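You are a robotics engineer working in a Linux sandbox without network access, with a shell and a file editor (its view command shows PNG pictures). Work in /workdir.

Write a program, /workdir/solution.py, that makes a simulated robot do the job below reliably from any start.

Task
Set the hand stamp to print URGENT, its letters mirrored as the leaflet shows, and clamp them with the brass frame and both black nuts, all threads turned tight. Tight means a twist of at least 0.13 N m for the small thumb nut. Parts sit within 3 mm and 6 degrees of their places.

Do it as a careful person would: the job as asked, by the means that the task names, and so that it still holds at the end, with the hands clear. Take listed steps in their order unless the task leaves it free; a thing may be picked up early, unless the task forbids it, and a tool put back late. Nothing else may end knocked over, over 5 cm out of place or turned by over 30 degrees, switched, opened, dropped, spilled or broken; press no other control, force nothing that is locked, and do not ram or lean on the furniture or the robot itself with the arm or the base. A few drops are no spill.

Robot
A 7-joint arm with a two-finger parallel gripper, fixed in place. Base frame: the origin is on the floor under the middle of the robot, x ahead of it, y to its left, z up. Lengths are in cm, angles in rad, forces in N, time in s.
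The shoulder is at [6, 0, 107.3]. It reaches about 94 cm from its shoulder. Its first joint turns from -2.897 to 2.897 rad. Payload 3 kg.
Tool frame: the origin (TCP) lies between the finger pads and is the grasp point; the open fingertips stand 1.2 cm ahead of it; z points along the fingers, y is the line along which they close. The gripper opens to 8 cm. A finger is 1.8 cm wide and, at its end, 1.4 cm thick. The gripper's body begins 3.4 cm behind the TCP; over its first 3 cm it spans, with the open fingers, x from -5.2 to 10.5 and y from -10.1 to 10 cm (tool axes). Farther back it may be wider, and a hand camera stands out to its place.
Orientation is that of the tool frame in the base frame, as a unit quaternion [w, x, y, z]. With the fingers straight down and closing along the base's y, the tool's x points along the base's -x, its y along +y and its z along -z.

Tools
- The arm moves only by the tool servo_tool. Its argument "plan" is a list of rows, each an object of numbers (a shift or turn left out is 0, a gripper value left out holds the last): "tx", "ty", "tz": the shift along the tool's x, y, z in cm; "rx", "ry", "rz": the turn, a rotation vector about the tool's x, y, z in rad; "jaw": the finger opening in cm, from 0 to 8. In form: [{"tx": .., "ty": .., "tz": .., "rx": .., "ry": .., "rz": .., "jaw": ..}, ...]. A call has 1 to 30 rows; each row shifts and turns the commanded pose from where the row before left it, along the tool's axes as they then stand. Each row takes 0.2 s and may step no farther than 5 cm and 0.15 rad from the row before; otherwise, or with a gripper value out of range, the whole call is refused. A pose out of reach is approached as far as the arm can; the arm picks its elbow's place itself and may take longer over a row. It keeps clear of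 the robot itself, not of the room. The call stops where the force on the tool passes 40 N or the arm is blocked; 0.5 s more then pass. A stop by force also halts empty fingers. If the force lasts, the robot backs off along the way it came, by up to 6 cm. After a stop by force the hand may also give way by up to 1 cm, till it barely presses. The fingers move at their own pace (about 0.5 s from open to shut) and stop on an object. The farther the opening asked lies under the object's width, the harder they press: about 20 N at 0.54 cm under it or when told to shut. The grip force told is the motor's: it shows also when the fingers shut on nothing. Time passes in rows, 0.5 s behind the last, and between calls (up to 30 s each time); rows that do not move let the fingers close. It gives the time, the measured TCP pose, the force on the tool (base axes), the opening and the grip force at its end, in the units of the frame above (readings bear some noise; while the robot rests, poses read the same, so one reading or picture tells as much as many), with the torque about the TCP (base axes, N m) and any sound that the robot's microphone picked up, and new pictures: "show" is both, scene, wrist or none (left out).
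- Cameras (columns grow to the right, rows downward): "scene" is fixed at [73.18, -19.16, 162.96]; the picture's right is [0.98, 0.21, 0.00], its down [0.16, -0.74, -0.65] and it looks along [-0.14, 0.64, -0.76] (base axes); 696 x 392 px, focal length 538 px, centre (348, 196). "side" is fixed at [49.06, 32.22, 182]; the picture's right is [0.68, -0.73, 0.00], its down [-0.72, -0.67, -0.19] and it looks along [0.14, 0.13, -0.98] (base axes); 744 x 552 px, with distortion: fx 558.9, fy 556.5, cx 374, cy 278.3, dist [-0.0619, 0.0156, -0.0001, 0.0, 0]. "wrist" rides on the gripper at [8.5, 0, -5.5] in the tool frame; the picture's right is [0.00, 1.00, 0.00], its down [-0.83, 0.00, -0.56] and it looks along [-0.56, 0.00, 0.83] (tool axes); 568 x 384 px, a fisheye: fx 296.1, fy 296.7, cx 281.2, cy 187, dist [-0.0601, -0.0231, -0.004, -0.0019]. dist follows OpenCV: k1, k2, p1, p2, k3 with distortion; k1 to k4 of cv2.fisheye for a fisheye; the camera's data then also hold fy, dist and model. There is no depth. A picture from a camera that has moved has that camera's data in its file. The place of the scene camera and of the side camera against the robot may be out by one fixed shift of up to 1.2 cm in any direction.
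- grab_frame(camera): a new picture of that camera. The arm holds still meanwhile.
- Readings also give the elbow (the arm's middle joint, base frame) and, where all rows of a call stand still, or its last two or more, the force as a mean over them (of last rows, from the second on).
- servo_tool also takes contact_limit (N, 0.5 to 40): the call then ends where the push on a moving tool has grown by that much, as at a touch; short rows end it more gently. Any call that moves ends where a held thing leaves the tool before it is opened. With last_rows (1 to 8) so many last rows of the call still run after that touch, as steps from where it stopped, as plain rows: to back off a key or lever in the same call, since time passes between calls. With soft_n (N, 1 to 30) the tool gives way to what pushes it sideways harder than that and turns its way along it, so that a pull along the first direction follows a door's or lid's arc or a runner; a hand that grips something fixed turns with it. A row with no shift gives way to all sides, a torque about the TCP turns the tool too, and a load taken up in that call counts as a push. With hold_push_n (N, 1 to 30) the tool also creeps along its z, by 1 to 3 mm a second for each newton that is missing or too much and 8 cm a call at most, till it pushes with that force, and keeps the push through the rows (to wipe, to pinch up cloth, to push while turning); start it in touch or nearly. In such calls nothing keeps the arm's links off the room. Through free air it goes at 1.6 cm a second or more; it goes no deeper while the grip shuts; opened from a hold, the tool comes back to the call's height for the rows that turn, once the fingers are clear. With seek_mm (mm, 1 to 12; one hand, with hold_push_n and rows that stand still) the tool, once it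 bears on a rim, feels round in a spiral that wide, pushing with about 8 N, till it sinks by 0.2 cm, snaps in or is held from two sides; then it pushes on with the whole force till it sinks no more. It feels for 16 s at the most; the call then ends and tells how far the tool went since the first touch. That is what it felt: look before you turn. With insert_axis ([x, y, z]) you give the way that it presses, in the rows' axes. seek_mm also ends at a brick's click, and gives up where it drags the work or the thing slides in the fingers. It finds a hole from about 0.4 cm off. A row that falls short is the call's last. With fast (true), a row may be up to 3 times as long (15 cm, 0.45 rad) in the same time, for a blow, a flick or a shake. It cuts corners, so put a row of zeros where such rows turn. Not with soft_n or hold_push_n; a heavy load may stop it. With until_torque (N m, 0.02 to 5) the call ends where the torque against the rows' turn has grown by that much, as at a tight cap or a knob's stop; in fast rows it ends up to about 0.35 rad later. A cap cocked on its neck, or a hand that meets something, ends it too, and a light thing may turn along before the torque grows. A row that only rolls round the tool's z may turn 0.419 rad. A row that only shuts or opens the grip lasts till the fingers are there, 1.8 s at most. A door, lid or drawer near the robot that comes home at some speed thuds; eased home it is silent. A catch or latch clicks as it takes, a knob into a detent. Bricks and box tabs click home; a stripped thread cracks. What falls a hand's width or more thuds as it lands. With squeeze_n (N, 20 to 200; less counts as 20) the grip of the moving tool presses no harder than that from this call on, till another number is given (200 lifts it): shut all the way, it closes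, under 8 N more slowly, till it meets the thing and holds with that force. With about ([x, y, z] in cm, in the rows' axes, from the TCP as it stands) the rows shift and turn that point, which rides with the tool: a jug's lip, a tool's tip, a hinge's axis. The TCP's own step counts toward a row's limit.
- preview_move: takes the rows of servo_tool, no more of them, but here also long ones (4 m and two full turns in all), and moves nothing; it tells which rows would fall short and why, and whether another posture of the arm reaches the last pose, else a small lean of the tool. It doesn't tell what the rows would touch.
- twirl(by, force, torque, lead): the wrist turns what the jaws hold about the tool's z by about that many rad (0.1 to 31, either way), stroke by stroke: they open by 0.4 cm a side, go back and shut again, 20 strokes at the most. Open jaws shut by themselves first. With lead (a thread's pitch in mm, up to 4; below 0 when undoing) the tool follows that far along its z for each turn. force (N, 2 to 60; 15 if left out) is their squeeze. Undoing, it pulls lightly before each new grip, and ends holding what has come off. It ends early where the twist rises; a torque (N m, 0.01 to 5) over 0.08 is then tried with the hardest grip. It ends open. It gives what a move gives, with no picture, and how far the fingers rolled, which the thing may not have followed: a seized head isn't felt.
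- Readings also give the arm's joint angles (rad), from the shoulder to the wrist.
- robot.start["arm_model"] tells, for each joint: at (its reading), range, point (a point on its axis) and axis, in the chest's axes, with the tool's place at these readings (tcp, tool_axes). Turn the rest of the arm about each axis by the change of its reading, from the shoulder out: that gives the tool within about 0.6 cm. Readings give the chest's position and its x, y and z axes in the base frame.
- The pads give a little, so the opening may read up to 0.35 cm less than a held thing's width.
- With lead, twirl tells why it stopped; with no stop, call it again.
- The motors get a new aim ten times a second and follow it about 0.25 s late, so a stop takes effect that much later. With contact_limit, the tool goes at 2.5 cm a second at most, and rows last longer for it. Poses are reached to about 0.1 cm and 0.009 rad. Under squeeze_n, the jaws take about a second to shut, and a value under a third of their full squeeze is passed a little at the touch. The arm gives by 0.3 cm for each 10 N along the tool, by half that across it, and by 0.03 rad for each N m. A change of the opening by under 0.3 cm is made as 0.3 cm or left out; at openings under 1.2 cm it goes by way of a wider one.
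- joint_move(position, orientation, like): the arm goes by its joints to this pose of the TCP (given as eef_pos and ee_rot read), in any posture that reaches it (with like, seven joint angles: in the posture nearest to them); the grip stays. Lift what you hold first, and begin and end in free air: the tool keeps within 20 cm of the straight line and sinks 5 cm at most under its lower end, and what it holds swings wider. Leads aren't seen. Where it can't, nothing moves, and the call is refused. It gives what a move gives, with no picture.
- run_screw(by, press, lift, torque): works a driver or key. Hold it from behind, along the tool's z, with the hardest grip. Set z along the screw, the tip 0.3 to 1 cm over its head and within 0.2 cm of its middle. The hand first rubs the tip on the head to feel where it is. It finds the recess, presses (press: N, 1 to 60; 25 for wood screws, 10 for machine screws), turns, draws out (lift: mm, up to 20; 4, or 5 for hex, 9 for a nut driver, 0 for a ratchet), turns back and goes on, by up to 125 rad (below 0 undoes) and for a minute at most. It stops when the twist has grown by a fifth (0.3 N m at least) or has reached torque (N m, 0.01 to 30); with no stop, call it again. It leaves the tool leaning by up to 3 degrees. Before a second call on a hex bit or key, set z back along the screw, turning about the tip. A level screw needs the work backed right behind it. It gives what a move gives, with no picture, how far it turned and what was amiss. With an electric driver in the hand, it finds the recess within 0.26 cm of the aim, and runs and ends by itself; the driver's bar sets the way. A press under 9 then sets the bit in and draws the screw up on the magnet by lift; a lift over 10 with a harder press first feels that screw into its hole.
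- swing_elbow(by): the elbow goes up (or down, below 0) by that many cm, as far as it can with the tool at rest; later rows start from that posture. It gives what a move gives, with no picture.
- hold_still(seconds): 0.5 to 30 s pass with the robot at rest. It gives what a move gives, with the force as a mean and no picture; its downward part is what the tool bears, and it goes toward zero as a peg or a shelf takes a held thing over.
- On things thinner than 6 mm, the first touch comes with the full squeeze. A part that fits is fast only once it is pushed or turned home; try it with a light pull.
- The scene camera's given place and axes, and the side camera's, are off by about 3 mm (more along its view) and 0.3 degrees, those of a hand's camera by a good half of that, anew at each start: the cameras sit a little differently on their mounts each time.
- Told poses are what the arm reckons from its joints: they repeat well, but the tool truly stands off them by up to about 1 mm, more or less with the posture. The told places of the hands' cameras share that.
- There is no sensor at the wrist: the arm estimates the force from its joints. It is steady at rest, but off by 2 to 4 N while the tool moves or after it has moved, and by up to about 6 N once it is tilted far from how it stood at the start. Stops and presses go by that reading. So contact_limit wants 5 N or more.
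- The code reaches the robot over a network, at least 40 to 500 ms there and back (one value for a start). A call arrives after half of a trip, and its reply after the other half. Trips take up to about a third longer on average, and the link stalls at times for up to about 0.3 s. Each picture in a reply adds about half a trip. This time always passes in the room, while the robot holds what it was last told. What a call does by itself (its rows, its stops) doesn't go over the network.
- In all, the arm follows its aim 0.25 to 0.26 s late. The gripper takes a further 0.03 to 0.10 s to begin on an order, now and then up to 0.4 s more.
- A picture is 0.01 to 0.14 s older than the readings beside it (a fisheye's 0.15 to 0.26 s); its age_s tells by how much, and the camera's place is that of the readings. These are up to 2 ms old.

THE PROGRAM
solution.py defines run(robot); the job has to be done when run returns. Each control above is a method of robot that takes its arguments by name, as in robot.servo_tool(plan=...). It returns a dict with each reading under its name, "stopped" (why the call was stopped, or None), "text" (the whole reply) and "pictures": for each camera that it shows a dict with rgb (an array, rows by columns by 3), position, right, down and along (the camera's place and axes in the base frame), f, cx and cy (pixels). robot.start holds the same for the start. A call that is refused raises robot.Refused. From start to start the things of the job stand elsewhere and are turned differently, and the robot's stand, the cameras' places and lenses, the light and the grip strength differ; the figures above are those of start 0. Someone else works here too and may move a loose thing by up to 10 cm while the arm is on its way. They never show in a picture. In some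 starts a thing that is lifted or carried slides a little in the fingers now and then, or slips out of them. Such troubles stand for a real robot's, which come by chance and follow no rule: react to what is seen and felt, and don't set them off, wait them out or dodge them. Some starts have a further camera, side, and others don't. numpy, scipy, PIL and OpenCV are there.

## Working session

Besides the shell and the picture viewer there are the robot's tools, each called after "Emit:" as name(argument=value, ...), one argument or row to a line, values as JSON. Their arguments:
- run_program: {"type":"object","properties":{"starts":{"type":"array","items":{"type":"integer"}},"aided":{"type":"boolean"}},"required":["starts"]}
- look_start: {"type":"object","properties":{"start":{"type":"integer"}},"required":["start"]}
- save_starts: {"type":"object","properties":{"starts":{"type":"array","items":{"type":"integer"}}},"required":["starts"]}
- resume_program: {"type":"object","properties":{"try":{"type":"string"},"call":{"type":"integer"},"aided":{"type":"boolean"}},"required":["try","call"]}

Start 0 reads:
time_s: 0.0
eef_pos: [43.2, 7.65, 103.45]
ee_rot: [0.0, 0.001, 1.0, 0.0]
ft_force: [0.0, 0.0, 0.0]
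ft_torque: [0.0, 0.0, 0.0]
finger_gap: 8.0
grasp_force: 0.1
joint angles: [0.192, -0.475, 0.01, 2.649, 0.007, 0.967, 0.199]
elbow: [-1.0, -1.3, 139.2]
chest position: [-0.02, 0.01, 107.31]
chest axes: [[1.0, 0.0, 0.0], [0.0, 1.0, 0.0], [0.0, 0.0, 1.0]]
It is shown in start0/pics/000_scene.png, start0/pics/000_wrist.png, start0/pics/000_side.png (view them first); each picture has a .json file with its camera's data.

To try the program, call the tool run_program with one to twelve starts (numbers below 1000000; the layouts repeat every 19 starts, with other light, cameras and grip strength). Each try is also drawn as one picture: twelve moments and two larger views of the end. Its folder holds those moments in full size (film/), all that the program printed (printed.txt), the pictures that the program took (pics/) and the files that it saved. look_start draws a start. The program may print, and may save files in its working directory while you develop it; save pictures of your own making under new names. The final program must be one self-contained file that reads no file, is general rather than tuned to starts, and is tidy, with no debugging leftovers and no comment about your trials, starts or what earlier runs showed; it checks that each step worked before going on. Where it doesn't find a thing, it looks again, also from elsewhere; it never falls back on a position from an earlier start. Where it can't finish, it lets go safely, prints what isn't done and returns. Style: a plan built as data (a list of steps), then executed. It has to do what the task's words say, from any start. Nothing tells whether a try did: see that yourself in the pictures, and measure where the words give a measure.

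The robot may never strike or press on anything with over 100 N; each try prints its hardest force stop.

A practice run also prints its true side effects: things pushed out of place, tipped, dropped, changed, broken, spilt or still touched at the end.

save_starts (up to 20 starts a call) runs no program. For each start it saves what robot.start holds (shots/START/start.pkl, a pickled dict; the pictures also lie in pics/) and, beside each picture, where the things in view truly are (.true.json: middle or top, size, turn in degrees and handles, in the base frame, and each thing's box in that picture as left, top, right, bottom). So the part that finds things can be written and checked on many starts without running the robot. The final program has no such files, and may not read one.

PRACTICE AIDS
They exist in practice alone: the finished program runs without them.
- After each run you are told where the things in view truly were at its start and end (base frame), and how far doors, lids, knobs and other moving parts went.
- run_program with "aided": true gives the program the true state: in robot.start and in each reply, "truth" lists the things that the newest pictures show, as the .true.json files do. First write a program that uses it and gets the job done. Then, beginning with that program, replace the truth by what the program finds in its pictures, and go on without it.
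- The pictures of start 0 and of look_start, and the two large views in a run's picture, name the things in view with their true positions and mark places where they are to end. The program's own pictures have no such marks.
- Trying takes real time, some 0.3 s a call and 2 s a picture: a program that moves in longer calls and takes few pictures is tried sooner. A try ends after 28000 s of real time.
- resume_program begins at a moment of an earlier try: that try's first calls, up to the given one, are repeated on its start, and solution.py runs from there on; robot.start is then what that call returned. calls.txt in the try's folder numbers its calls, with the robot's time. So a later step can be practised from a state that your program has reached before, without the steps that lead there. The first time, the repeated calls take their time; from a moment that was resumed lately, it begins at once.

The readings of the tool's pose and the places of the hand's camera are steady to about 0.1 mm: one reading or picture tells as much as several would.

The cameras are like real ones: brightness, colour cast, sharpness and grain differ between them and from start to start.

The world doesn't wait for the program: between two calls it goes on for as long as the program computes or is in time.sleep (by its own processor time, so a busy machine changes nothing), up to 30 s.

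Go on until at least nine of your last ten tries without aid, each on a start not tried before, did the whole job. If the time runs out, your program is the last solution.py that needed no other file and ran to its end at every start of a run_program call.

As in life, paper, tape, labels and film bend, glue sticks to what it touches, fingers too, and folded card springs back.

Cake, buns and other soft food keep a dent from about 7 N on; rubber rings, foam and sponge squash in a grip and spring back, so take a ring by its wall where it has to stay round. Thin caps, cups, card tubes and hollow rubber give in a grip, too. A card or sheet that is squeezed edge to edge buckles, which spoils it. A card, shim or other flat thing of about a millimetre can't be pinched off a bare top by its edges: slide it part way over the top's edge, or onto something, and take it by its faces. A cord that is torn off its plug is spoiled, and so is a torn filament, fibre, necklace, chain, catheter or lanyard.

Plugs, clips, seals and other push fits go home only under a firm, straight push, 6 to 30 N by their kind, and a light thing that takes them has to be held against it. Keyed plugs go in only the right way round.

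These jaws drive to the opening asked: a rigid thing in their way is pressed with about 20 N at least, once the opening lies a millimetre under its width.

```bash
cd /workdir; ls -laR . | head -50; cat start0/pics/*.json; nproc; python3 -c "import cv2, numpy, scipy; print(cv2.__version__, numpy.__version__, scipy.__version__)"
```

```text
.:
total 16
drwxr-xr-x  4 agent agent 4096 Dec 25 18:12 .
drwxr-xr-x 22 root  root  4096 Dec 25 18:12 ..
drwxr-xr-x  2 agent agent 4096 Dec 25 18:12 pics
drwxr-xr-x  3 agent agent 4096 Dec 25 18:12 start0

./pics:
total 8
drwxr-xr-x 2 agent agent 4096 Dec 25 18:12 .
drwxr-xr-x 4 agent agent 4096 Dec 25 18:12 ..

./start0:
total 12
drwxr-xr-x 3 agent agent 4096 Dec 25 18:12 .
drwxr-xr-x 4 agent agent 4096 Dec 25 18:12 ..
drwxr-xr-x 2 agent agent 4096 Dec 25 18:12 pics

./start0/pics:
total 1468
drwxr-xr-x 2 agent agent   4096 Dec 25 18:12 .
drwxr-xr-x 3 agent agent   4096 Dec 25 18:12 ..
-rw-r--r-- 1 agent agent    196 Jan  1  1970 000_scene.json
-rw-r--r-- 1 agent agent 476399 Jan  1  1970 000_scene.png
-rw-r--r-- 1 agent agent    271 Jan  1  1970 000_side.json
-rw-r--r-- 1 agent agent 658851 Jan  1  1970 000_side.png
-rw-r--r-- 1 agent agent    271 Jan  1  1970 000_wrist.json
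-rw-r--r-- 1 agent agent 342071 Jan  1  1970 000_wrist.png
{"position": [73.18, -19.16, 162.96], "right": [0.9778, 0.2096, 0.0], "down": [0.1593, -0.7434, -0.6496], "along": [-0.1362, 0.6352, -0.7602], "f": 538.5, "cx": 348.0, "cy": 196.0, "age_s": 0.028}{"position": [49.06, 32.22, 182.0], "right": [0.6816, -0.7317, 0.0], "down": [-0.7191, -0.6698, -0.1851], "along": [0.1354, 0.1262, -0.9827], "f": 558.9, "cx": 374.0, "cy": 278.3, "fy": 556.5, "dist": [-0.0619, 0.0156, -0.0001, 0.0, 0], "model": "radial", "age_s": 0.041}{"position": [34.67, 7.69, 108.94], "right": [0.0012, 1.0, -0.0001], "down": [0.8272, -0.001, 0.5619], "along": [0.5619, -0.0007, -0.8272], "f": 296.1, "cx": 281.2, "cy": 187.0, "fy": 296.7, "dist": [-0.0601, -0.0231, -0.004, -0.0019], "model": "fisheye", "age_s": 0.237}2
4.12.0 2.3.5 1.16.1
```

View /workdir/start0/pics/000_scene.png

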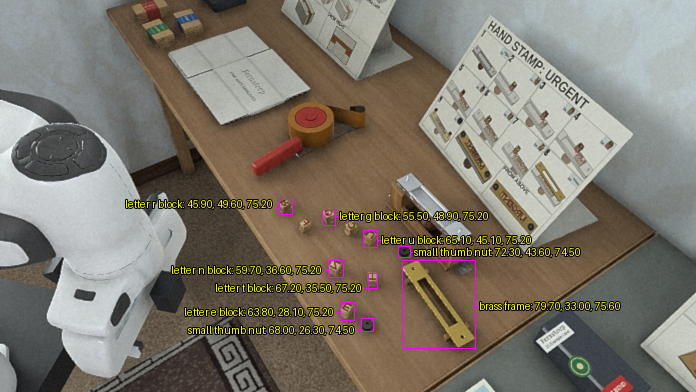

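View /workdir/start0/pics/000_wrist.png

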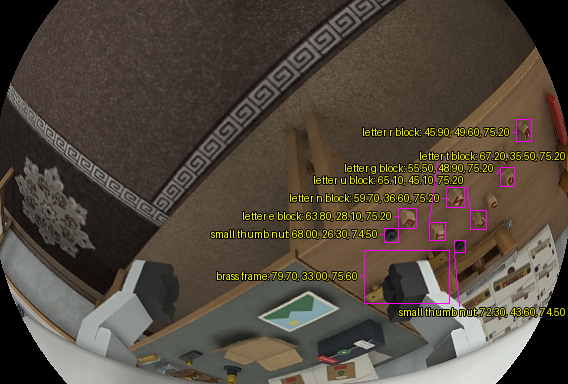

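View /workdir/start0/pics/000_side.png

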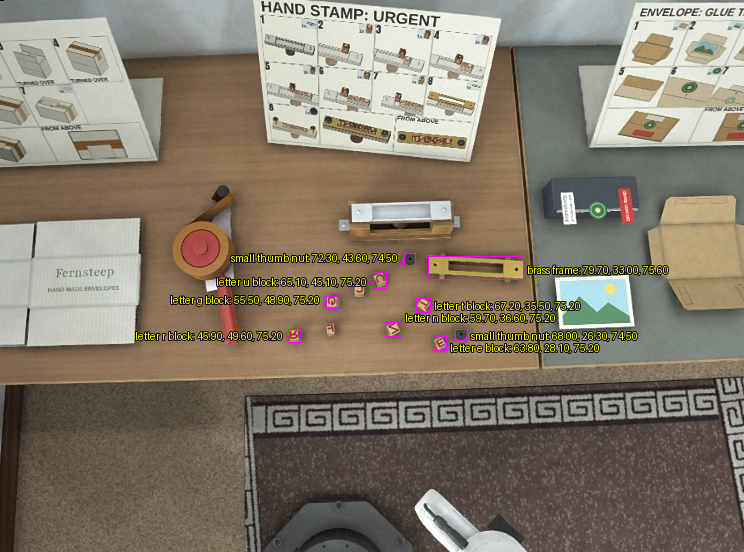

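Emit:
save_starts(
  starts=[0,1,2,3,4,5,6,7,8,9,10,11,12,13,14,15,16,17,18],
)

```text
shots/0: start.pkl, pics/000_scene.true.json, pics/000_wrist.true.json, pics/000_side.true.json
shots/1: start.pkl, pics/000_scene.true.json, pics/000_wrist.true.json, pics/000_side.true.json
shots/2: start.pkl, pics/000_scene.true.json, pics/000_wrist.true.json, pics/000_side.true.json
shots/3: start.pkl, pics/000_scene.true.json, pics/000_wrist.true.json, pics/000_side.true.json
shots/4: start.pkl, pics/000_scene.true.json, pics/000_wrist.true.json, pics/000_side.true.json
shots/5: start.pkl, pics/000_scene.true.json, pics/000_wrist.true.json, pics/000_side.true.json
shots/6: start.pkl, pics/000_scene.true.json, pics/000_wrist.true.json, pics/000_side.true.json
shots/7: start.pkl, pics/000_scene.true.json, pics/000_wrist.true.json, pics/000_side.true.json
shots/8: start.pkl, pics/000_scene.true.json, pics/000_wrist.true.json, pics/000_side.true.json
shots/9: start.pkl, pics/000_scene.true.json, pics/000_wrist.true.json, pics/000_side.true.json
shots/10: start.pkl, pics/000_scene.true.json, pics/000_wrist.true.json, pics/000_side.true.json
shots/11: start.pkl, pics/000_scene.true.json, pics/000_wrist.true.json, pics/000_side.true.json
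shots/12: start.pkl, pics/000_scene.true.json, pics/000_wrist.true.json, pics/000_side.true.json
shots/13: start.pkl, pics/000_scene.true.json, pics/000_wrist.true.json, pics/000_side.true.json
shots/14: start.pkl, pics/000_scene.true.json, pics/000_wrist.true.json, pics/000_side.true.json
shots/15: start.pkl, pics/000_scene.true.json, pics/000_wrist.true.json, pics/000_side.true.json
shots/16: start.pkl, pics/000_scene.true.json, pics/000_wrist.true.json, pics/000_side.true.json
shots/17: start.pkl, pics/000_scene.true.json, pics/000_wrist.true.json, pics/000_side.true.json
shots/18: start.pkl, pics/000_scene.true.json, pics/000_wrist.true.json, pics/000_side.true.json
```

```bash
cd /workdir; ls shots/*/pics | head -40; cat shots/0/pics/000_side.true.json; python3 -c "
import pickle
s=pickle.load(open('shots/0/start.pkl','rb'))
for k,v in s.items():
    if k=='pictures':
        for c,p in v.items():
            print(c,{a:(b.shape if hasattr(b,'shape') else b) for a,b in p.items()})
    else: print(k,repr(v))
"
```

```text
shots/0/pics:
000_scene.json
000_scene.png
000_scene.true.json
000_side.json
000_side.png
000_side.true.json
000_wrist.json
000_wrist.png
000_wrist.true.json

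shots/1/pics:
000_scene.json
000_scene.png
000_scene.true.json
000_side.json
000_side.png
000_side.true.json
000_wrist.json
000_wrist.png
000_wrist.true.json

shots/10/pics:
000_scene.json
000_scene.png
000_scene.true.json
000_side.json
000_side.png
000_side.true.json
000_wrist.json
000_wrist.png
000_wrist.true.json

shots/11/pics:
000_scene.json
000_scene.png
000_scene.true.json
000_side.json
000_side.png
000_side.true.json
{"time_s": 0.0, "things": [{"name": "letter u block", "centre": [65.1, 45.1, 75.2], "size": [1.8, 2.4, 2.4], "yaw": 155.0, "tilt": 0, "foot_top_z": [74.0, 76.4], "box": [373, 272, 386, 288]}, {"name": "letter r block", "centre": [45.9, 49.6, 75.2], "size": [1.7, 2.4, 2.4], "yaw": 140.0, "tilt": 0, "foot_top_z": [74.0, 76.4], "box": [289, 329, 300, 342]}, {"name": "letter g block", "centre": [55.5, 48.9, 75.2], "size": [1.9, 2.4, 2.4], "yaw": 40.0, "tilt": 0, "foot_top_z": [74.0, 76.4], "box": [326, 296, 339, 308]}, {"name": "letter e block", "centre": [63.8, 28.1, 75.2], "size": [1.5, 2.4, 2.4], "yaw": 162.0, "tilt": 0, "foot_top_z": [74.0, 76.4], "box": [433, 336, 446, 350]}, {"name": "letter n block", "centre": [59.7, 36.6, 75.2], "size": [2.0, 2.4, 2.4], "yaw": 71.0, "tilt": 0, "foot_top_z": [74.0, 76.4], "box": [385, 322, 401, 336]}, {"name": "letter t block", "centre": [67.2, 35.5, 75.2], "size": [1.6, 2.4, 2.4], "yaw": -169.0, "tilt": 0, "foot_top_z": [74.0, 76.4], "box": [416, 298, 430, 312]}, {"name": "brass frame", "centre": [79.7, 33.0, 75.6], "size": [18.6, 3.6, 0.4], "yaw": -50.0, "tilt": 0, "foot_top_z": [75.4, 75.8], "box": [428, 256, 523, 279]}, {"name": "small thumb nut", "centre": [72.3, 43.6, 74.5], "size": [2.2, 2.1, 1.0], "yaw": 110.0, "tilt": 0, "foot_top_z": [74.0, 75.0], "box": [404, 253, 415, 265]}, {"name": "small thumb nut",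 "centre": [68.0, 26.3, 74.5], "size": [2.2, 2.1, 1.0], "yaw": 72.0, "tilt": 0, "foot_top_z": [74.0, 75.0], "box": [455, 329, 467, 340]}]}stopped None
text 'time_s: 0.0\neef_pos: [43.2, 7.65, 103.45]\nee_rot: [0.0, 0.001, 1.0, 0.0]\nft_force: [0.0, 0.0, 0.0]\nft_torque: [0.0, 0.0, 0.0]\nfinger_gap: 8.0\ngrasp_force: 0.1\njoint angles: [0.192, -0.475, 0.01, 2.649, 0.007, 0.967, 0.199]\nelbow: [-1.0, -1.3, 139.2]\nchest position: [-0.02, 0.01, 107.31]\nchest axes: [[1.0, 0.0, 0.0], [0.0, 1.0, 0.0], [0.0, 0.0, 1.0]]'
time_s 0.0
eef_pos [43.2, 7.65, 103.45]
ee_rot [0.0, 0.001, 1.0, 0.0]
ft_force [0.0, 0.0, 0.0]
ft_torque [0.0, 0.0, 0.0]
finger_gap 8.0
grasp_force 0.1
joint angles [0.192, -0.475, 0.01, 2.649, 0.007, 0.967, 0.199]
elbow [-1.0, -1.3, 139.2]
chest position [-0.02, 0.01, 107.31]
chest axes [[1.0, 0.0, 0.0], [0.0, 1.0, 0.0], [0.0, 0.0, 1.0]]
scene {'position': (3,), 'right': (3,), 'down': (3,), 'along': (3,), 'f': 538.5, 'cx': 348.0, 'cy': 196.0, 'age_s': 0.028, 'rgb': (392, 696, 3)}
wrist {'position': (3,), 'right': (3,), 'down': (3,), 'along': (3,), 'f': 296.1, 'cx': 281.2, 'cy': 187.0, 'fy': 296.7, 'dist': (4,), 'model': 'fisheye', 'age_s': 0.237, 'rgb': (384, 568, 3)}
side {'position': (3,), 'right': (3,), 'down': (3,), 'along': (3,), 'f': 558.9, 'cx': 374.0, 'cy': 278.3, 'fy': 556.5, 'dist': (5,), 'model': 'radial', 'age_s': 0.041, 'rgb': (552, 744, 3)}
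arm_model {'at': [0.19129, -0.4749, 0.01117, 2.64993, 0.00681, 0.96726, 0.19914], 'range': [[-2.86234, 2.86234], [-1.72788, 1.72788], [-2.86234, 2.86234], [0.10472, 3.03687], [-2.86234, 2.86234], [-0.57596, 3.12414], [-3.64774, 2.07694]], 'point': [[6.0, 0.0, 0.0], [6.0, 0.0, 0.0], [-8.19, -2.75, 28.1], [-1.0, -1.26, 31.87], [34.57, 5.92, 16.85], [34.57, 5.92, 16.85], [43.19, 7.64, 6.14]], 'axis': [[0.0, 0.0, 1.0], [-0.1901, 0.9818, 0.0], [-0.4489, -0.0869, 0.8893], [-0.1998, 0.9798, -0.0051], [0.8069, 0.1616, -0.5682], [-0.196, 0.9806, 0.0005], [-0.0008, 0.0004, -1.0]], 'slides': [False, False, False, False, False, False, False], 'tcp': [43.18, 7.65, -3.86], 'tool_axes': [[-1.0, 0.0019, 0.0008], [0.0019, 1.0, 0.0004], [-0.0008, 0.0004, -1.0]]}
```

```bash
cd /workdir; mkdir -p v; python3 -c "
import cv2
im=cv2.imread('shots/0/pics/000_side.png')
c=im[0:170,245:510]
cv2.imwrite('v/a.png',cv2.resize(c,None,fx=5,fy=5,interpolation=cv2.INTER_CUBIC))
c=im[190:360,275:540]
cv2.imwrite('v/b.png',cv2.resize(c,None,fx=5,fy=5,interpolation=cv2.INTER_CUBIC))
im=cv2.imread('shots/0/pics/000_scene.png')
c=im[150:360,260:520]
cv2.imwrite('v/c.png',cv2.resize(c,None,fx=5,fy=5,interpolation=cv2.INTER_CUBIC))
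"
python3 -c "
import json,glob,pickle
for s in range(19):
    st=pickle.load(open(f'shots/{s}/start.pkl','rb'))
    print('---',s,st['eef_pos'],st['ee_rot'],st['chest position'],list(st['pictures']), st['pictures']['scene']['position'], st['pictures']['scene']['rgb'].shape,st['pictures']['wrist']['f'])
    seen={}
    for c in ['side','scene','wrist']:
        try: t=json.load(open(f'shots/{s}/pics/000_{c}.true.json'))
        except: continue
        for th in t['things']:
            seen[(th['name'],tuple(th['centre']))]=th
    for k in sorted(seen): th=seen[k]; print('   ',th['name'],th['centre'],th['size'],th['yaw'],th['tilt'],th['foot_top_z'], {a:b for a,b in th.items() if a not in ('name','centre','size','yaw','tilt','foot_top_z','box')})
"
```

```text
--- 0 [43.2, 7.65, 103.45] [0.0, 0.001, 1.0, 0.0] [-0.02, 0.01, 107.31] ['scene', 'wrist', 'side'] [ 73.18 -19.16 162.96] (392, 696, 3) 296.1
    brass frame [79.7, 33.0, 75.6] [18.6, 3.6, 0.4] -50.0 0 [75.4, 75.8] {}
    letter e block [63.8, 28.1, 75.2] [1.5, 2.4, 2.4] 162.0 0 [74.0, 76.4] {}
    letter g block [55.5, 48.9, 75.2] [1.9, 2.4, 2.4] 40.0 0 [74.0, 76.4] {}
    letter n block [59.7, 36.6, 75.2] [2.0, 2.4, 2.4] 71.0 0 [74.0, 76.4] {}
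    letter r block [45.9, 49.6, 75.2] [1.7, 2.4, 2.4] 140.0 0 [74.0, 76.4] {}
    letter t block [67.2, 35.5, 75.2] [1.6, 2.4, 2.4] -169.0 0 [74.0, 76.4] {}
    letter u block [65.1, 45.1, 75.2] [1.8, 2.4, 2.4] 155.0 0 [74.0, 76.4] {}
    small thumb nut [68.0, 26.3, 74.5] [2.2, 2.1, 1.0] 72.0 0 [74.0, 75.0] {}
    small thumb nut [72.3, 43.6, 74.5] [2.2, 2.1, 1.0] 110.0 0 [74.0, 75.0] {}
--- 1 [54.51, 5.03, 110.12] [-0.001, 0.0, 1.0, 0.0] [0.0, -0.01, 107.31] ['scene', 'wrist', 'side'] [-20.37  55.03 133.02] (392, 696, 3) 296.1
    brass frame [59.6, 29.5, 75.6] [18.6, 3.6, 0.4] -34.0 0 [75.4, 75.8] {}
    frame rest [59.6, 29.5, 74.7] [14.0, 5.0, 1.4] -34.0 0 [74.0, 75.4] {}
    letter e block [50.2, 28.5, 75.2] [1.5, 2.4, 2.4] -24.0 0 [74.0, 76.4] {}
    letter g block [69.1, 30.1, 75.2] [1.9, 2.4, 2.4] -14.0 0 [74.0, 76.4] {}
    letter n block [48.4, 24.4, 75.2] [2.0, 2.4, 2.4] -145.0 0 [74.0, 76.4] {}
    letter r block [54.9, 23.4, 75.2] [1.7, 2.4, 2.4] 63.0 0 [74.0, 76.4] {}
    letter t block [31.0, 44.8, 75.2] [1.6, 2.4, 2.4] -143.0 0 [74.0, 76.4] {}
    letter u block [32.4, 51.9, 75.2] [1.8, 2.4, 2.4] 103.0 0 [74.0, 76.4] {}
    postcard [72.8, 7.8, 75.4] [14.8, 10.2, 0.1] -45.0 0 [75.4, 75.5] {}
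    sender label [81.7, 24.0, 80.5] [6.4, 2.4, 0.0] 45.0 0 [80.5, 80.6] {}
    small thumb nut [41.9, 27.6, 74.5] [2.2, 2.1, 1.0] 112.0 0 [74.0, 75.0] {}
    small thumb nut [46.7, 36.7, 74.5] [2.2, 2.1, 1.0] -86.0 0 [74.0, 75.0] {}
--- 2 [15.74, 36.66, 114.06] [0.0, 0.0, 1.0, 0.0] [0.01, -0.0, 107.28] ['scene', 'wrist', 'side'] [ 84.36   5.72 187.44] (392, 696, 3) 296.1
    brass frame [38.6, 41.3, 75.6] [18.6, 3.6, 0.4] 7.0 0 [75.4, 75.8] {}
    letter c block [25.1, 46.0, 75.2] [1.8, 2.4, 2.4] -4.0 0 [74.0, 76.4] {}
    letter e block [20.7, 46.1, 75.2] [1.5, 2.4, 2.4] -178.0 0 [74.0, 76.4] {}
    letter f block [19.3, 38.5, 75.2] [1.4, 2.4, 2.4] 6.0 0 [74.0, 76.4] {}
    letter g block [36.5, 50.0, 75.2] [1.9, 2.4, 2.4] 35.0 0 [74.0, 76.4] {}
    letter n block [18.5, 61.9, 75.2] [2.0, 2.4, 2.4] -126.0 0 [74.0, 76.4] {}
    letter r block [23.7, 36.6, 75.2] [1.7, 2.4, 2.4] -73.0 0 [74.0, 76.4] {}
    letter t block [35.8, 34.1, 75.2] [1.6, 2.4, 2.4] -145.0 0 [74.0, 76.4] {}
    letter u block [9.8, 49.6, 75.2] [1.8, 2.4, 2.4] -52.0 0 [74.0, 76.4] {}
    small thumb nut [25.4, 52.5, 74.5] [2.2, 2.1, 1.0] 33.0 0 [74.0, 75.0] {}
    small thumb nut [51.9, 55.9, 74.5] [2.2, 2.1, 1.0] 137.0 0 [74.0, 75.0] {}
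    stamp holder [33.5, 59.5, 79.5] [18.6, 3.6, 7.8] 0.0 0 [75.6, 83.4] {}
--- 3 [46.6, -13.51, 103.46] [0.0, 0.0, 1.0, 0.001] [-0.01, -0.02, 107.28] ['scene', 'wrist', 'side'] [  0.29  49.21 158.25] (392, 696, 3) 296.1
    brass frame [64.2, 19.1, 75.6] [18.6, 3.6, 0.4] -74.0 0 [75.4, 75.8] {}
    letter e block [54.9, 33.2, 75.2] [1.5, 2.4, 2.4] 152.0 0 [74.0, 76.4] {}
    letter g block [80.9, 29.7, 75.2] [1.9, 2.4, 2.4] 158.0 0 [74.0, 76.4] {}
    letter n block [51.1, 52.4, 75.2] [2.0, 2.4, 2.4] 58.0 0 [74.0, 76.4] {}
    letter r block [48.6, 46.9, 75.2] [1.7, 2.4, 2.4] -99.0 0 [74.0, 76.4] {}
    letter t block [31.9, 36.2, 75.2] [1.6, 2.4, 2.4] 139.0 0 [74.0, 76.4] {}
    letter u block [41.9, 26.9, 75.2] [1.8, 2.4, 2.4] -97.0 0 [74.0, 76.4] {}
    small thumb nut [45.9, 34.1, 74.5] [2.2, 2.1, 1.0] 104.0 0 [74.0, 75.0] {}
    small thumb nut [56.6, 13.8, 74.5] [2.2, 2.1, 1.0] 113.0 0 [74.0, 75.0] {}
--- 4 [35.66, 27.26, 109.19] [0.0, 0.0, 1.0, 0.0] [-0.01, 0.01, 107.31] ['scene', 'wrist', 'side'] [ 80.07 -23.86 143.11] (392, 696, 3) 296.1
    brass frame [61.7, 37.8, 75.6] [18.6, 3.6, 0.4] -62.0 0 [75.4, 75.8] {}
    frame rest [61.7, 37.8, 74.7] [14.0, 5.0, 1.4] -62.0 0 [74.0, 75.4] {}
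    letter c block [50.3, 50.1, 75.2] [1.8, 2.4, 2.4] -49.0 0 [74.0, 76.4] {}
    letter e block [48.9, 42.1, 75.2] [1.5, 2.4, 2.4] -60.0 0 [74.0, 76.4] {}
    letter f block [40.9, 48.9, 75.2] [1.4, 2.4, 2.4] -39.0 0 [74.0, 76.4] {}
    letter g block [37.0, 60.2, 75.2] [1.9, 2.4, 2.4] 153.0 0 [74.0, 76.4] {}
    letter n block [45.4, 34.8, 75.2] [2.0, 2.4, 2.4] 31.0 0 [74.0, 76.4] {}
    letter r block [56.8, 49.9, 75.2] [1.7, 2.4, 2.4] -55.0 0 [74.0, 76.4] {}
    letter t block [44.8, 44.9, 75.2] [1.6, 2.4, 2.4] -155.0 0 [74.0, 76.4] {}
    letter u block [44.3, 59.7, 75.2] [1.8, 2.4, 2.4] 130.0 0 [74.0, 76.4] {}
    small thumb nut [59.2, 26.0, 74.5] [2.2, 2.1, 1.0] 142.0 0 [74.0, 75.0] {}
    small thumb nut [66.3, 24.5, 74.5] [2.2, 2.1, 1.0] -70.0 0 [74.0, 75.0] {}
--- 5 [48.89, -4.05, 106.67] [-0.001, 0.0, 1.0, 0.0] [-0.0, 0.0, 107.31] ['scene', 'wrist', 'side'] [-21.24  72.91 181.04] (392, 696, 3) 296.1
    brass frame [64.7, 25.2, 75.6] [18.6, 3.6, 0.4] -46.0 0 [75.4, 75.8] {}
    letter e block [33.4, 43.4, 75.2] [1.5, 2.4, 2.4] -163.0 0 [74.0, 76.4] {}
    letter g block [50.2, 24.7, 75.2] [1.9, 2.4, 2.4] 88.0 0 [74.0, 76.4] {}
    letter n block [54.9, 20.3, 75.2] [2.0, 2.4, 2.4] -50.0 0 [74.0, 76.4] {}
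    letter r block [46.4, 50.4, 75.2] [1.7, 2.4, 2.4] 132.0 0 [74.0, 76.4] {}
    letter t block [55.6, 37.2, 75.2] [1.6, 2.4, 2.4] -57.0 0 [74.0, 76.4] {}
    letter u block [64.7, 15.0, 75.2] [1.8, 2.4, 2.4] -73.0 0 [74.0, 76.4] {}
    postcard [76.4, 4.2, 75.4] [14.8, 10.2, 0.1] -45.0 0 [75.4, 75.5] {}
    small thumb nut [50.1, 36.5, 74.5] [2.2, 2.1, 1.0] -84.0 0 [74.0, 75.0] {}
    small thumb nut [53.3, 32.0, 74.5] [2.2, 2.1, 1.0] 54.0 0 [74.0, 75.0] {}
--- 6 [30.31, 37.88, 112.17] [0.0, 0.0, 1.0, 0.0] [-0.02, -0.0, 107.31] ['scene', 'wrist', 'side'] [ 69.17 -52.57 167.95] (392, 696, 3) 296.1
    brass frame [53.5, 41.4, 75.6] [18.6, 3.6, 0.4] -32.0 0 [75.4, 75.8] {}
    frame rest [53.5, 41.4, 74.7] [14.0, 5.0, 1.4] -32.0 0 [74.0, 75.4] {}
    letter c block [43.2, 50.1, 75.2] [1.8, 2.4, 2.4] -49.0 0 [74.0, 76.4] {}
    letter e block [39.6, 55.9, 75.2] [1.5, 2.4, 2.4] 66.0 0 [74.0, 76.4] {}
    letter f block [33.8, 48.9, 75.2] [1.4, 2.4, 2.4] -39.0 0 [74.0, 76.4] {}
    letter g block [59.6, 23.8, 75.2] [1.9, 2.4, 2.4] -33.0 0 [74.0, 76.4] {}
    letter n block [64.6, 29.2, 75.2] [2.0, 2.4, 2.4] 82.0 0 [74.0, 76.4] {}
    letter r block [52.0, 30.7, 75.2] [1.7, 2.4, 2.4] 19.0 0 [74.0, 76.4] {}
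    letter t block [42.4, 36.1, 75.2] [1.6, 2.4, 2.4] 147.0 0 [74.0, 76.4] {}
    letter u block [35.2, 44.3, 75.2] [1.8, 2.4, 2.4] 77.0 0 [74.0, 76.4] {}
    small thumb nut [38.3, 39.2, 74.5] [2.2, 2.1, 1.0] 30.0 0 [74.0, 75.0] {}
    small thumb nut [47.1, 62.2, 74.5] [2.2, 2.1, 1.0] 77.0 0 [74.0, 75.0] {}
--- 7 [11.71, 51.72, 107.38] [0.0, 0.0, 1.0, 0.0] [-0.0, 0.0, 107.3] ['scene', 'wrist', 'side'] [ 70.27 -19.63 138.34] (392, 696, 3) 296.1
    brass frame [54.4, 35.4, 75.6] [18.6, 3.6, 0.4] -23.0 0 [75.4, 75.8] {}
    letter c block [39.7, 46.6, 75.2] [1.8, 2.4, 2.4] -49.0 0 [74.0, 76.4] {}
    letter e block [50.6, 18.9, 75.2] [1.5, 2.4, 2.4] -112.0 0 [74.0, 76.4] {}
    letter f block [30.3, 45.4, 75.2] [1.4, 2.4, 2.4] -39.0 0 [74.0, 76.4] {}
    letter g block [34.4, 43.2, 75.2] [1.9, 2.4, 2.4] -109.0 0 [74.0, 76.4] {}
    letter n block [48.4, 47.7, 75.2] [2.0, 2.4, 2.4] -81.0 0 [74.0, 76.4] {}
    letter r block [43.3, 28.4, 75.2] [1.7, 2.4, 2.4] 103.0 0 [74.0, 76.4] {}
    letter t block [34.7, 33.1, 75.2] [1.6, 2.4, 2.4] 111.0 0 [74.0, 76.4] {}
    letter u block [38.3, 65.0, 75.2] [1.8, 2.4, 2.4] 174.0 0 [74.0, 76.4] {}
    red tape gun [23.0, 70.2, 76.9] [30.7, 12.5, 5.8] 55.0 0 [74.0, 79.8] {'handles': [[19.0, 61.6, 76.9]]}
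    small thumb nut [26.9, 55.7, 74.5] [2.2, 2.1, 1.0] 163.0 0 [74.0, 75.0] {}
    small thumb nut [53.9, 24.2, 74.5] [2.2, 2.1, 1.0] 8.0 0 [74.0, 75.0] {}Traceback (most recent call last):
  File "<string>", line 12, in <module>
    for k in sorted(seen): th=seen[k]; print('   ',th['name'],th['centre'],th['size'],th['yaw'],th['tilt'],th['foot_top_z'], {a:b for a,b in th.items() if a not in ('name','centre','size','yaw','tilt','foot_top_z','box')})
                                                                           ~~^^^^^^^^
KeyError: 'size'
```

View /workdir/v/a.png

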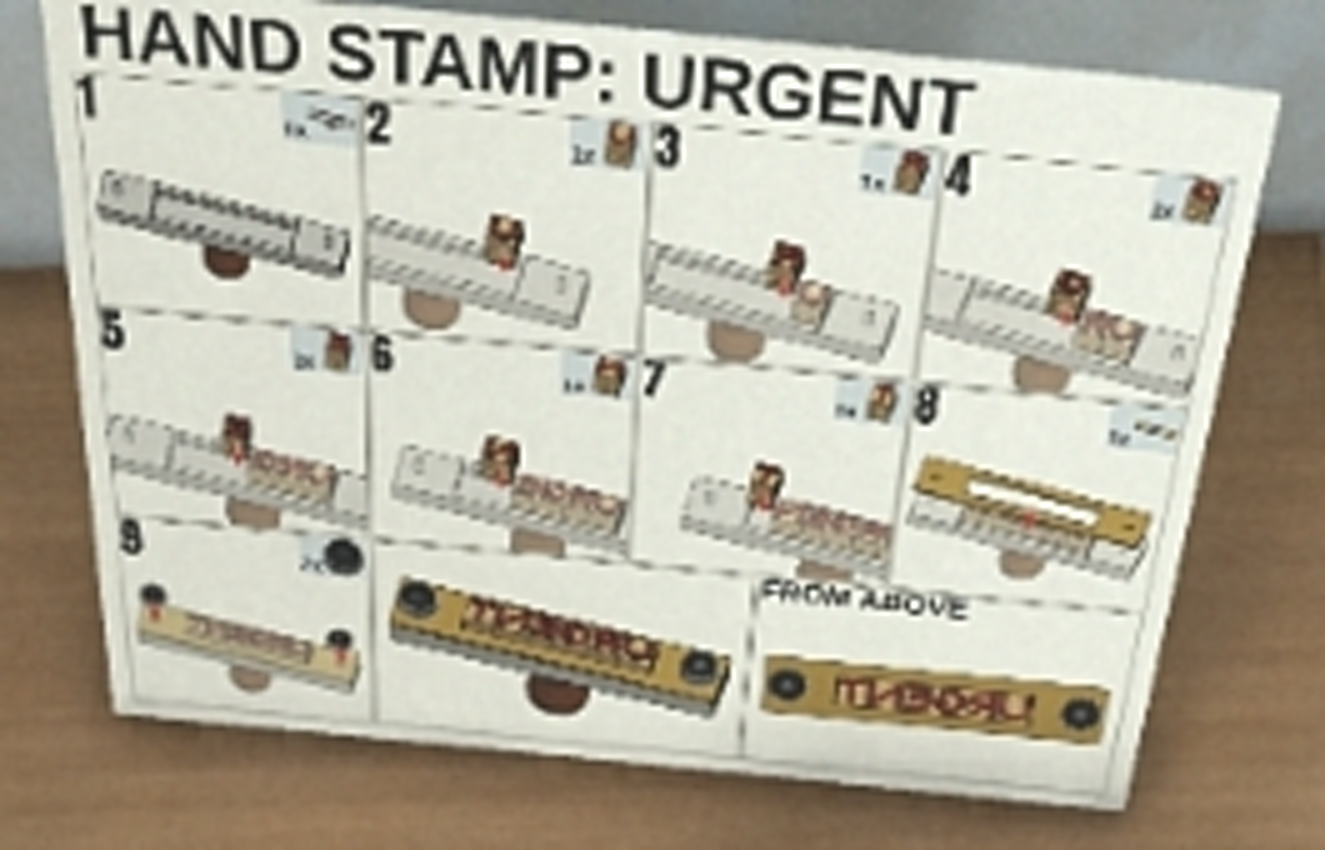

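View /workdir/v/b.png

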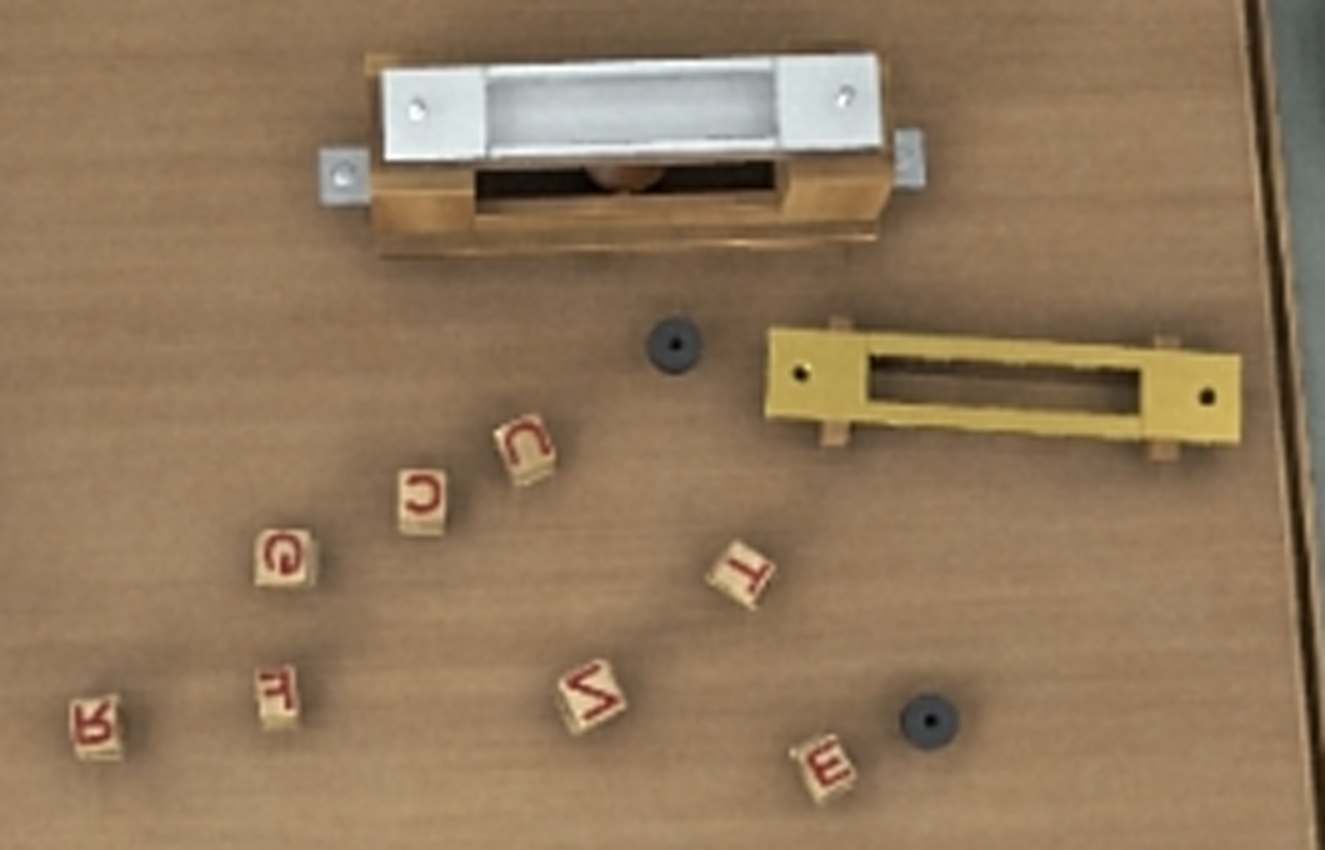

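View /workdir/v/c.png

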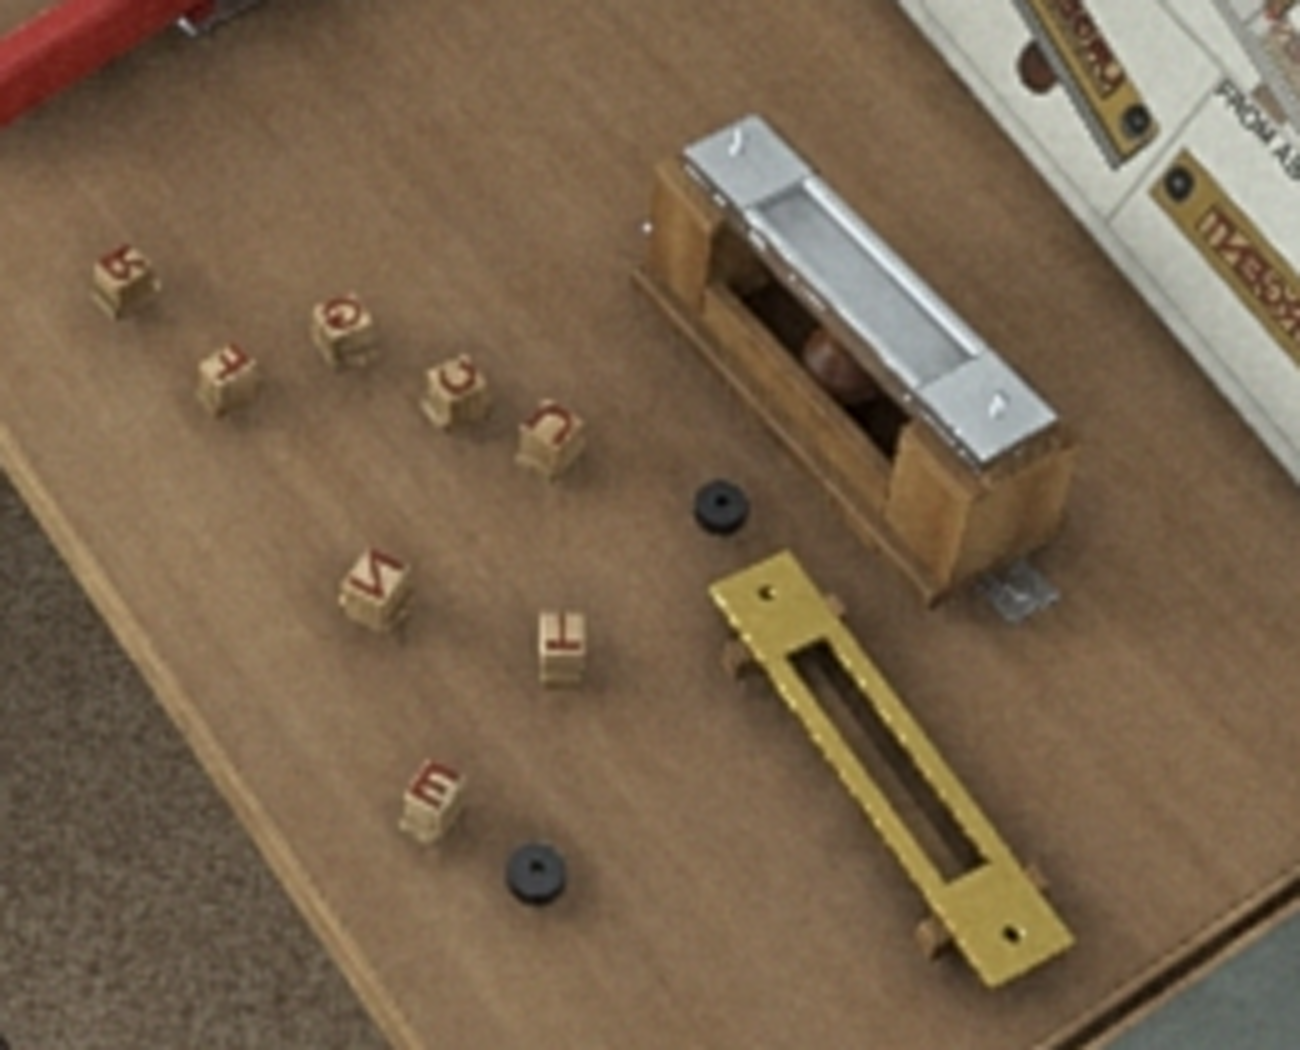

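```bash
cd /workdir; cat > lst.py <<'E'
import json,glob,pickle,sys
for s in map(int,sys.argv[1:]):
    st=pickle.load(open(f'shots/{s}/start.pkl','rb'))
    print('---',s,st['eef_pos'],st['chest position'],list(st['pictures']), st['pictures']['scene']['position'],st['pictures']['scene']['f'], st['pictures'].get('side',{}).get('position'),st['pictures']['wrist']['f'])
    seen={}
    for c in ['side','scene','wrist']:
        try: t=json.load(open(f'shots/{s}/pics/000_{c}.true.json'))
        except: continue
        for th in t['things']:
            seen[(th['name'],tuple(th.get('centre',th.get('top',()))))]=th
    print('   '+' | '.join(f"{th['name'].replace('letter ','').replace(' block','')} {th.get('centre')} {th.get('yaw')}" if 'centre' in th and 'size' in th else str(th) for k,th in sorted(seen.items())))
E
python3 lst.py $(seq 7 18)
python3 -c "
import cv2,numpy as np
ims=[cv2.imread(f'shots/{s}/pics/000_scene.png') for s in range(19)]
for s,i in enumerate(ims): cv2.putText(i,str(s),(5,25),0,1,(0,255,255),2)
ims.append(ims[0]*0)
cv2.imwrite('v/a.png',np.vstack([np.hstack(ims[r*3:r*3+3]) for r in range(3)]))
cv2.imwrite('v/b.png',np.vstack([np.hstack(ims[9+r*3:9+r*3+3]) for r in range(3)]))
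"
```

```text
--- 7 [11.71, 51.72, 107.38] [-0.0, 0.0, 107.3] ['scene', 'wrist', 'side'] [ 70.27 -19.63 138.34] 461.1 [ 39.58  49.61 176.64] 296.1
   brass frame [54.4, 35.4, 75.6] -23.0 | c [39.7, 46.6, 75.2] -49.0 | e [50.6, 18.9, 75.2] -112.0 | f [30.3, 45.4, 75.2] -39.0 | g [34.4, 43.2, 75.2] -109.0 | n [48.4, 47.7, 75.2] -81.0 | r [43.3, 28.4, 75.2] 103.0 | t [34.7, 33.1, 75.2] 111.0 | u [38.3, 65.0, 75.2] 174.0 | red tape gun [23.0, 70.2, 76.9] 55.0 | small thumb nut [26.9, 55.7, 74.5] 163.0 | small thumb nut [53.9, 24.2, 74.5] 8.0 | {'name': 'white carton right bottom flap', 'centre': [0.0, 79.2, 74.4], 'handles': [[-3.8, 78.8, 74.4]], 'moves': 'turns', 'axis': [-0.71, 0.71, -0.03], 'pivot': [2.7, 81.9, 74.4], 'now': -0.0, 'shut_open': [90.0, 0.0], 'box': [424, 25, 451, 64]}
--- 8 [34.79, 21.22, 110.98] [-0.01, -0.01, 107.31] ['scene', 'wrist', 'side'] [ 73.01 -22.43 146.03] 527.2 [ 43.1   24.44 175.4 ] 296.1
   brass frame [61.5, 31.6, 75.6] -24.0 | e [58.9, 22.6, 75.2] 7.0 | f [37.3, 45.4, 75.2] -39.0 | g [50.2, 53.3, 75.2] -66.0 | n [38.0, 35.0, 75.2] -168.0 | r [41.4, 59.4, 75.2] -66.0 | t [51.6, 38.3, 75.2] 130.0 | u [53.9, 43.7, 75.2] 175.0 | small thumb nut [43.7, 38.3, 74.5] 129.0 | small thumb nut [49.3, 41.4, 74.5] 27.0
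--- 9 [44.7, 14.91, 103.79] [0.02, -0.01, 107.32] ['scene', 'wrist', 'side'] [ -8.23  48.51 148.88] 537.5 [ 73.46   6.71 173.52] 296.1
   brass frame [66.8, 28.4, 75.6] -40.0 | frame rest [66.8, 28.4, 74.7] -40.0 | c [50.3, 43.1, 75.2] -49.0 | e [47.5, 35.7, 75.2] -74.0 | f [40.9, 41.9, 75.2] -39.0 | g [37.7, 35.6, 75.2] -57.0 | n [44.2, 30.9, 75.2] 170.0 | r [52.9, 26.4, 75.2] 55.0 | t [59.4, 18.7, 75.2] -145.0 | u [62.6, 40.9, 75.2] -56.0 | small thumb nut [63.5, 22.9, 74.5] 78.0 | small thumb nut [67.7, 19.2, 74.5] 34.0 | stamp holder [65.8, 46.7, 79.5] -45.0
--- 10 [37.81, 12.69, 108.12] [-0.01, 0.02, 107.29] ['scene', 'wrist', 'side'] [ 60.07 -30.61 156.31] 538.5 [ 72.02  37.24 181.91] 296.1
   brass frame [78.6, 25.0, 75.6] -72.0 | e [59.0, 39.8, 75.2] -99.0 | g [71.3, 41.7, 75.2] -172.0 | n [62.5, 35.6, 75.2] 172.0 | r [66.3, 30.4, 75.2] 49.0 | t [55.6, 34.5, 75.2] 115.0 | u [64.3, 51.6, 75.2] 1.0 | small thumb nut [68.1, 36.6, 74.5] 134.0 | small thumb nut [69.7, 17.6, 74.5] 29.0
--- 11 [37.34, 8.08, 107.35] [0.01, 0.02, 107.3] ['scene', 'wrist', 'side'] [ -5.42  56.23 149.86] 538.5 [ 38.71  10.83 178.57] 296.1
   brass frame [56.5, 21.3, 75.6] -59.0 | frame rest [56.5, 21.3, 74.7] -59.0 | c [46.7, 32.5, 75.2] -49.0 | e [39.0, 41.4, 75.2] 108.0 | f [37.3, 31.3, 75.2] -39.0 | g [59.9, 2.3, 75.2] -99.0 | n [39.9, 18.0, 75.2] -120.0 | r [49.8, 41.1, 75.2] 80.0 | t [62.9, 5.5, 75.2] 95.0 | u [50.4, 16.3, 75.2] 124.0 | small thumb nut [46.9, 18.3, 74.5] -58.0 | small thumb nut [62.2, 26.5, 74.5] -47.0
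--- 12 [5.02, 39.98, 107.09] [0.01, -0.0, 107.31] ['scene', 'wrist', 'side'] [-15.95  63.82 149.44] 523.6 [ 32.86  31.53 178.5 ] 296.1
   brass frame [56.7, 25.5, 75.6] -45.0 | e [50.0, 41.2, 75.2] -14.0 | f [33.8, 41.9, 75.2] -39.0 | g [56.3, 34.2, 75.2] 151.0 | n [28.2, 45.9, 75.2] -122.0 | r [44.7, 33.4, 75.2] 27.0 | t [40.2, 31.5, 75.2] -32.0 | u [61.6, 31.4, 75.2] -162.0 | small thumb nut [40.4, 38.7, 74.5] 101.0 | small thumb nut [47.1, 58.5, 74.5] -119.0
--- 13 [17.34, 47.71, 103.54] [0.01, 0.0, 107.31] ['scene', 'wrist', 'side'] [ 72.9  -58.92 171.47] 538.5 [ 25.82  15.98 176.35] 296.1
   brass frame [73.2, 21.6, 75.6] -45.0 | e [53.3, 46.6, 75.2] 83.0 | f [47.9, 34.8, 75.2] -39.0 | g [64.8, 33.2, 75.2] 82.0 | n [48.0, 29.0, 75.2] -25.0 | r [82.2, 25.0, 75.2] 113.0 | t [60.1, 49.0, 75.2] -2.0 | u [58.5, 42.0, 75.2] 32.0 | red tape gun [40.7, 59.6, 76.9] 55.0 | small thumb nut [57.3, 21.2, 74.5] 52.0 | small thumb nut [72.1, 11.3, 74.5] -80.0 | {'name': 'white carton back bottom flap', 'centre': [14.9, 70.8, 75.1], 'handles': [[15.3, 66.2, 75.1]], 'moves': 'turns', 'axis': [0.71, -0.71, 0.0], 'pivot': [17.6, 73.5, 75.1], 'now': 0.0, 'shut_open': [90.0, 0.0], 'box': [366, -9, 519, 157]} | {'name': 'white carton back wall', 'centre': [21.2, 77.1, 75.1], 'moves': 'turns', 'axis': [-0.71, -0.71, 0.0], 'pivot': [29.0, 69.3, 74.9], 'now': 178.0, 'shut_open': [90.0, 0.0], 'box': [396, 34, 529, 192]} | {'name': 'white carton right bottom flap', 'centre': [17.7, 68.6, 74.4], 'handles': [[13.9, 68.2, 74.4]], 'moves': 'turns', 'axis': [-0.71, 0.71, -0.03], 'pivot': [20.4, 71.3, 74.4], 'now': -0.0, 'shut_open': [90.0, 0.0]} | {'name': 'white carton right wall', 'centre': [23.7, 74.6, 74.4], 'moves': 'turns', 'axis': [-0.71, -0.71, 0.0], 'pivot': [18.4, 79.9, 74.3], 'now': 2.0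, 'shut_open': [90.0, 0.0]}
--- 14 [45.19, 20.66, 109.01] [0.01, 0.01, 107.29] ['scene', 'wrist', 'side'] [ -8.35  50.82 133.7 ] 462.5 [ 49.61  29.92 173.06] 296.1
   brass frame [67.2, 26.8, 75.6] -49.0 | frame rest [67.2, 26.8, 74.7] -49.0 | c [53.8, 39.5, 75.2] -49.0 | e [58.4, 22.7, 75.2] -180.0 | f [44.4, 38.3, 75.2] -39.0 | g [53.8, 46.2, 75.2] 75.0 | n [57.1, 61.0, 75.2] 104.0 | r [48.9, 55.3, 75.2] 110.0 | t [46.5, 45.8, 75.2] -80.0 | u [40.2, 49.4, 75.2] -45.0 | small thumb nut [48.1, 31.0, 74.5] -11.0 | small thumb nut [67.2, 12.7, 74.5] 39.0 | stamp holder [69.3, 43.1, 79.5] -45.0
--- 15 [41.25, 16.59, 112.15] [-0.02, -0.01, 107.28] ['scene', 'wrist', 'side'] [-42.72  35.13 169.78] 538.5 [ 56.7   23.09 176.23] 296.1
   brass frame [55.1, 24.1, 75.6] -46.0 | frame rest [55.1, 24.1, 74.7] -46.0 | c [46.7, 39.5, 75.2] -49.0 | e [47.3, 47.7, 75.2] -15.0 | f [37.3, 38.3, 75.2] -39.0 | g [44.3, 44.0, 75.2] 84.0 | n [57.5, 11.4, 75.2] 89.0 | r [55.9, 39.4, 75.2] -116.0 | t [32.7, 42.0, 75.2] -69.0 | u [41.9, 50.9, 75.2] -51.0 | small thumb nut [44.7, 31.2, 74.5] -121.0 | small thumb nut [69.0, 21.0, 74.5] -1.0
--- 16 [53.05, 5.59, 106.21] [0.01, 0.01, 107.31] ['scene', 'wrist', 'side'] [-11.92  53.38 160.01] 538.5 [ 53.08  39.7  182.2 ] 296.1
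   brass frame [54.7, 34.7, 75.6] -43.0 | frame rest [54.7, 34.7, 74.7] -43.0 | green seal [81.8, 23.1, 80.6] -45.0 | e [53.4, 16.9, 75.2] 142.0 | g [53.8, 26.9, 75.2] 35.0 | n [41.8, 67.5, 75.2] 75.0 | r [45.2, 64.0, 75.2] -49.0 | t [35.1, 49.1, 75.2] -12.0 | u [41.7, 33.5, 75.2] 128.0 | postcard [69.3, 11.3, 75.4] -45.0 | sender label [78.1, 27.5, 80.5] 45.0 | small thumb nut [45.3, 30.7, 74.5] 73.0 | small thumb nut [46.0, 46.3, 74.5] 109.0 | warning label [86.3, 19.6, 80.5] 45.0
--- 17 [44.08, -9.7, 106.3] [-0.01, 0.0, 107.3] ['scene', 'wrist', 'side'] [ -6.18  55.22 150.15] 538.5 [ 46.78  23.71 180.81] 296.1
   brass frame [73.0, 28.5, 75.6] -41.0 | e [75.6, 36.6, 75.2] 51.0 | g [59.9, 34.5, 75.2] 89.0 | n [67.3, 25.3, 75.2] -36.0 | r [57.1, 54.3, 75.2] -46.0 | t [53.9, 38.4, 75.2] -32.0 | u [53.2, 57.1, 75.2] -2.0 | small thumb nut [66.4, 45.4, 74.5] 90.0 | small thumb nut [72.1, 19.9, 74.5] -157.0
--- 18 [35.13, 22.59, 113.19] [0.01, 0.0, 107.31] ['scene', 'wrist', 'side'] [ -4.88  45.97 159.55] 479.8 [ 59.82  45.04 209.97] 296.1
   brass frame [57.4, 20.0, 75.6] -45.0 | frame rest [57.4, 20.0, 74.7] -45.0 | c [43.2, 36.0, 75.2] -49.0 | e [51.5, 11.2, 75.2] 27.0 | f [33.8, 34.8, 75.2] -39.0 | g [31.7, 28.2, 75.2] -161.0 | n [31.6, 42.8, 75.2] -130.0 | r [57.2, 28.0, 75.2] 54.0 | t [63.1, 24.6, 75.2] -31.0 | u [44.3, 43.5, 75.2] 71.0 | small thumb nut [38.3, 27.0, 74.5] 21.0 | small thumb nut [50.7, 17.2, 74.5] -165.0 | stamp holder [58.7, 39.6, 79.5] -45.0
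```

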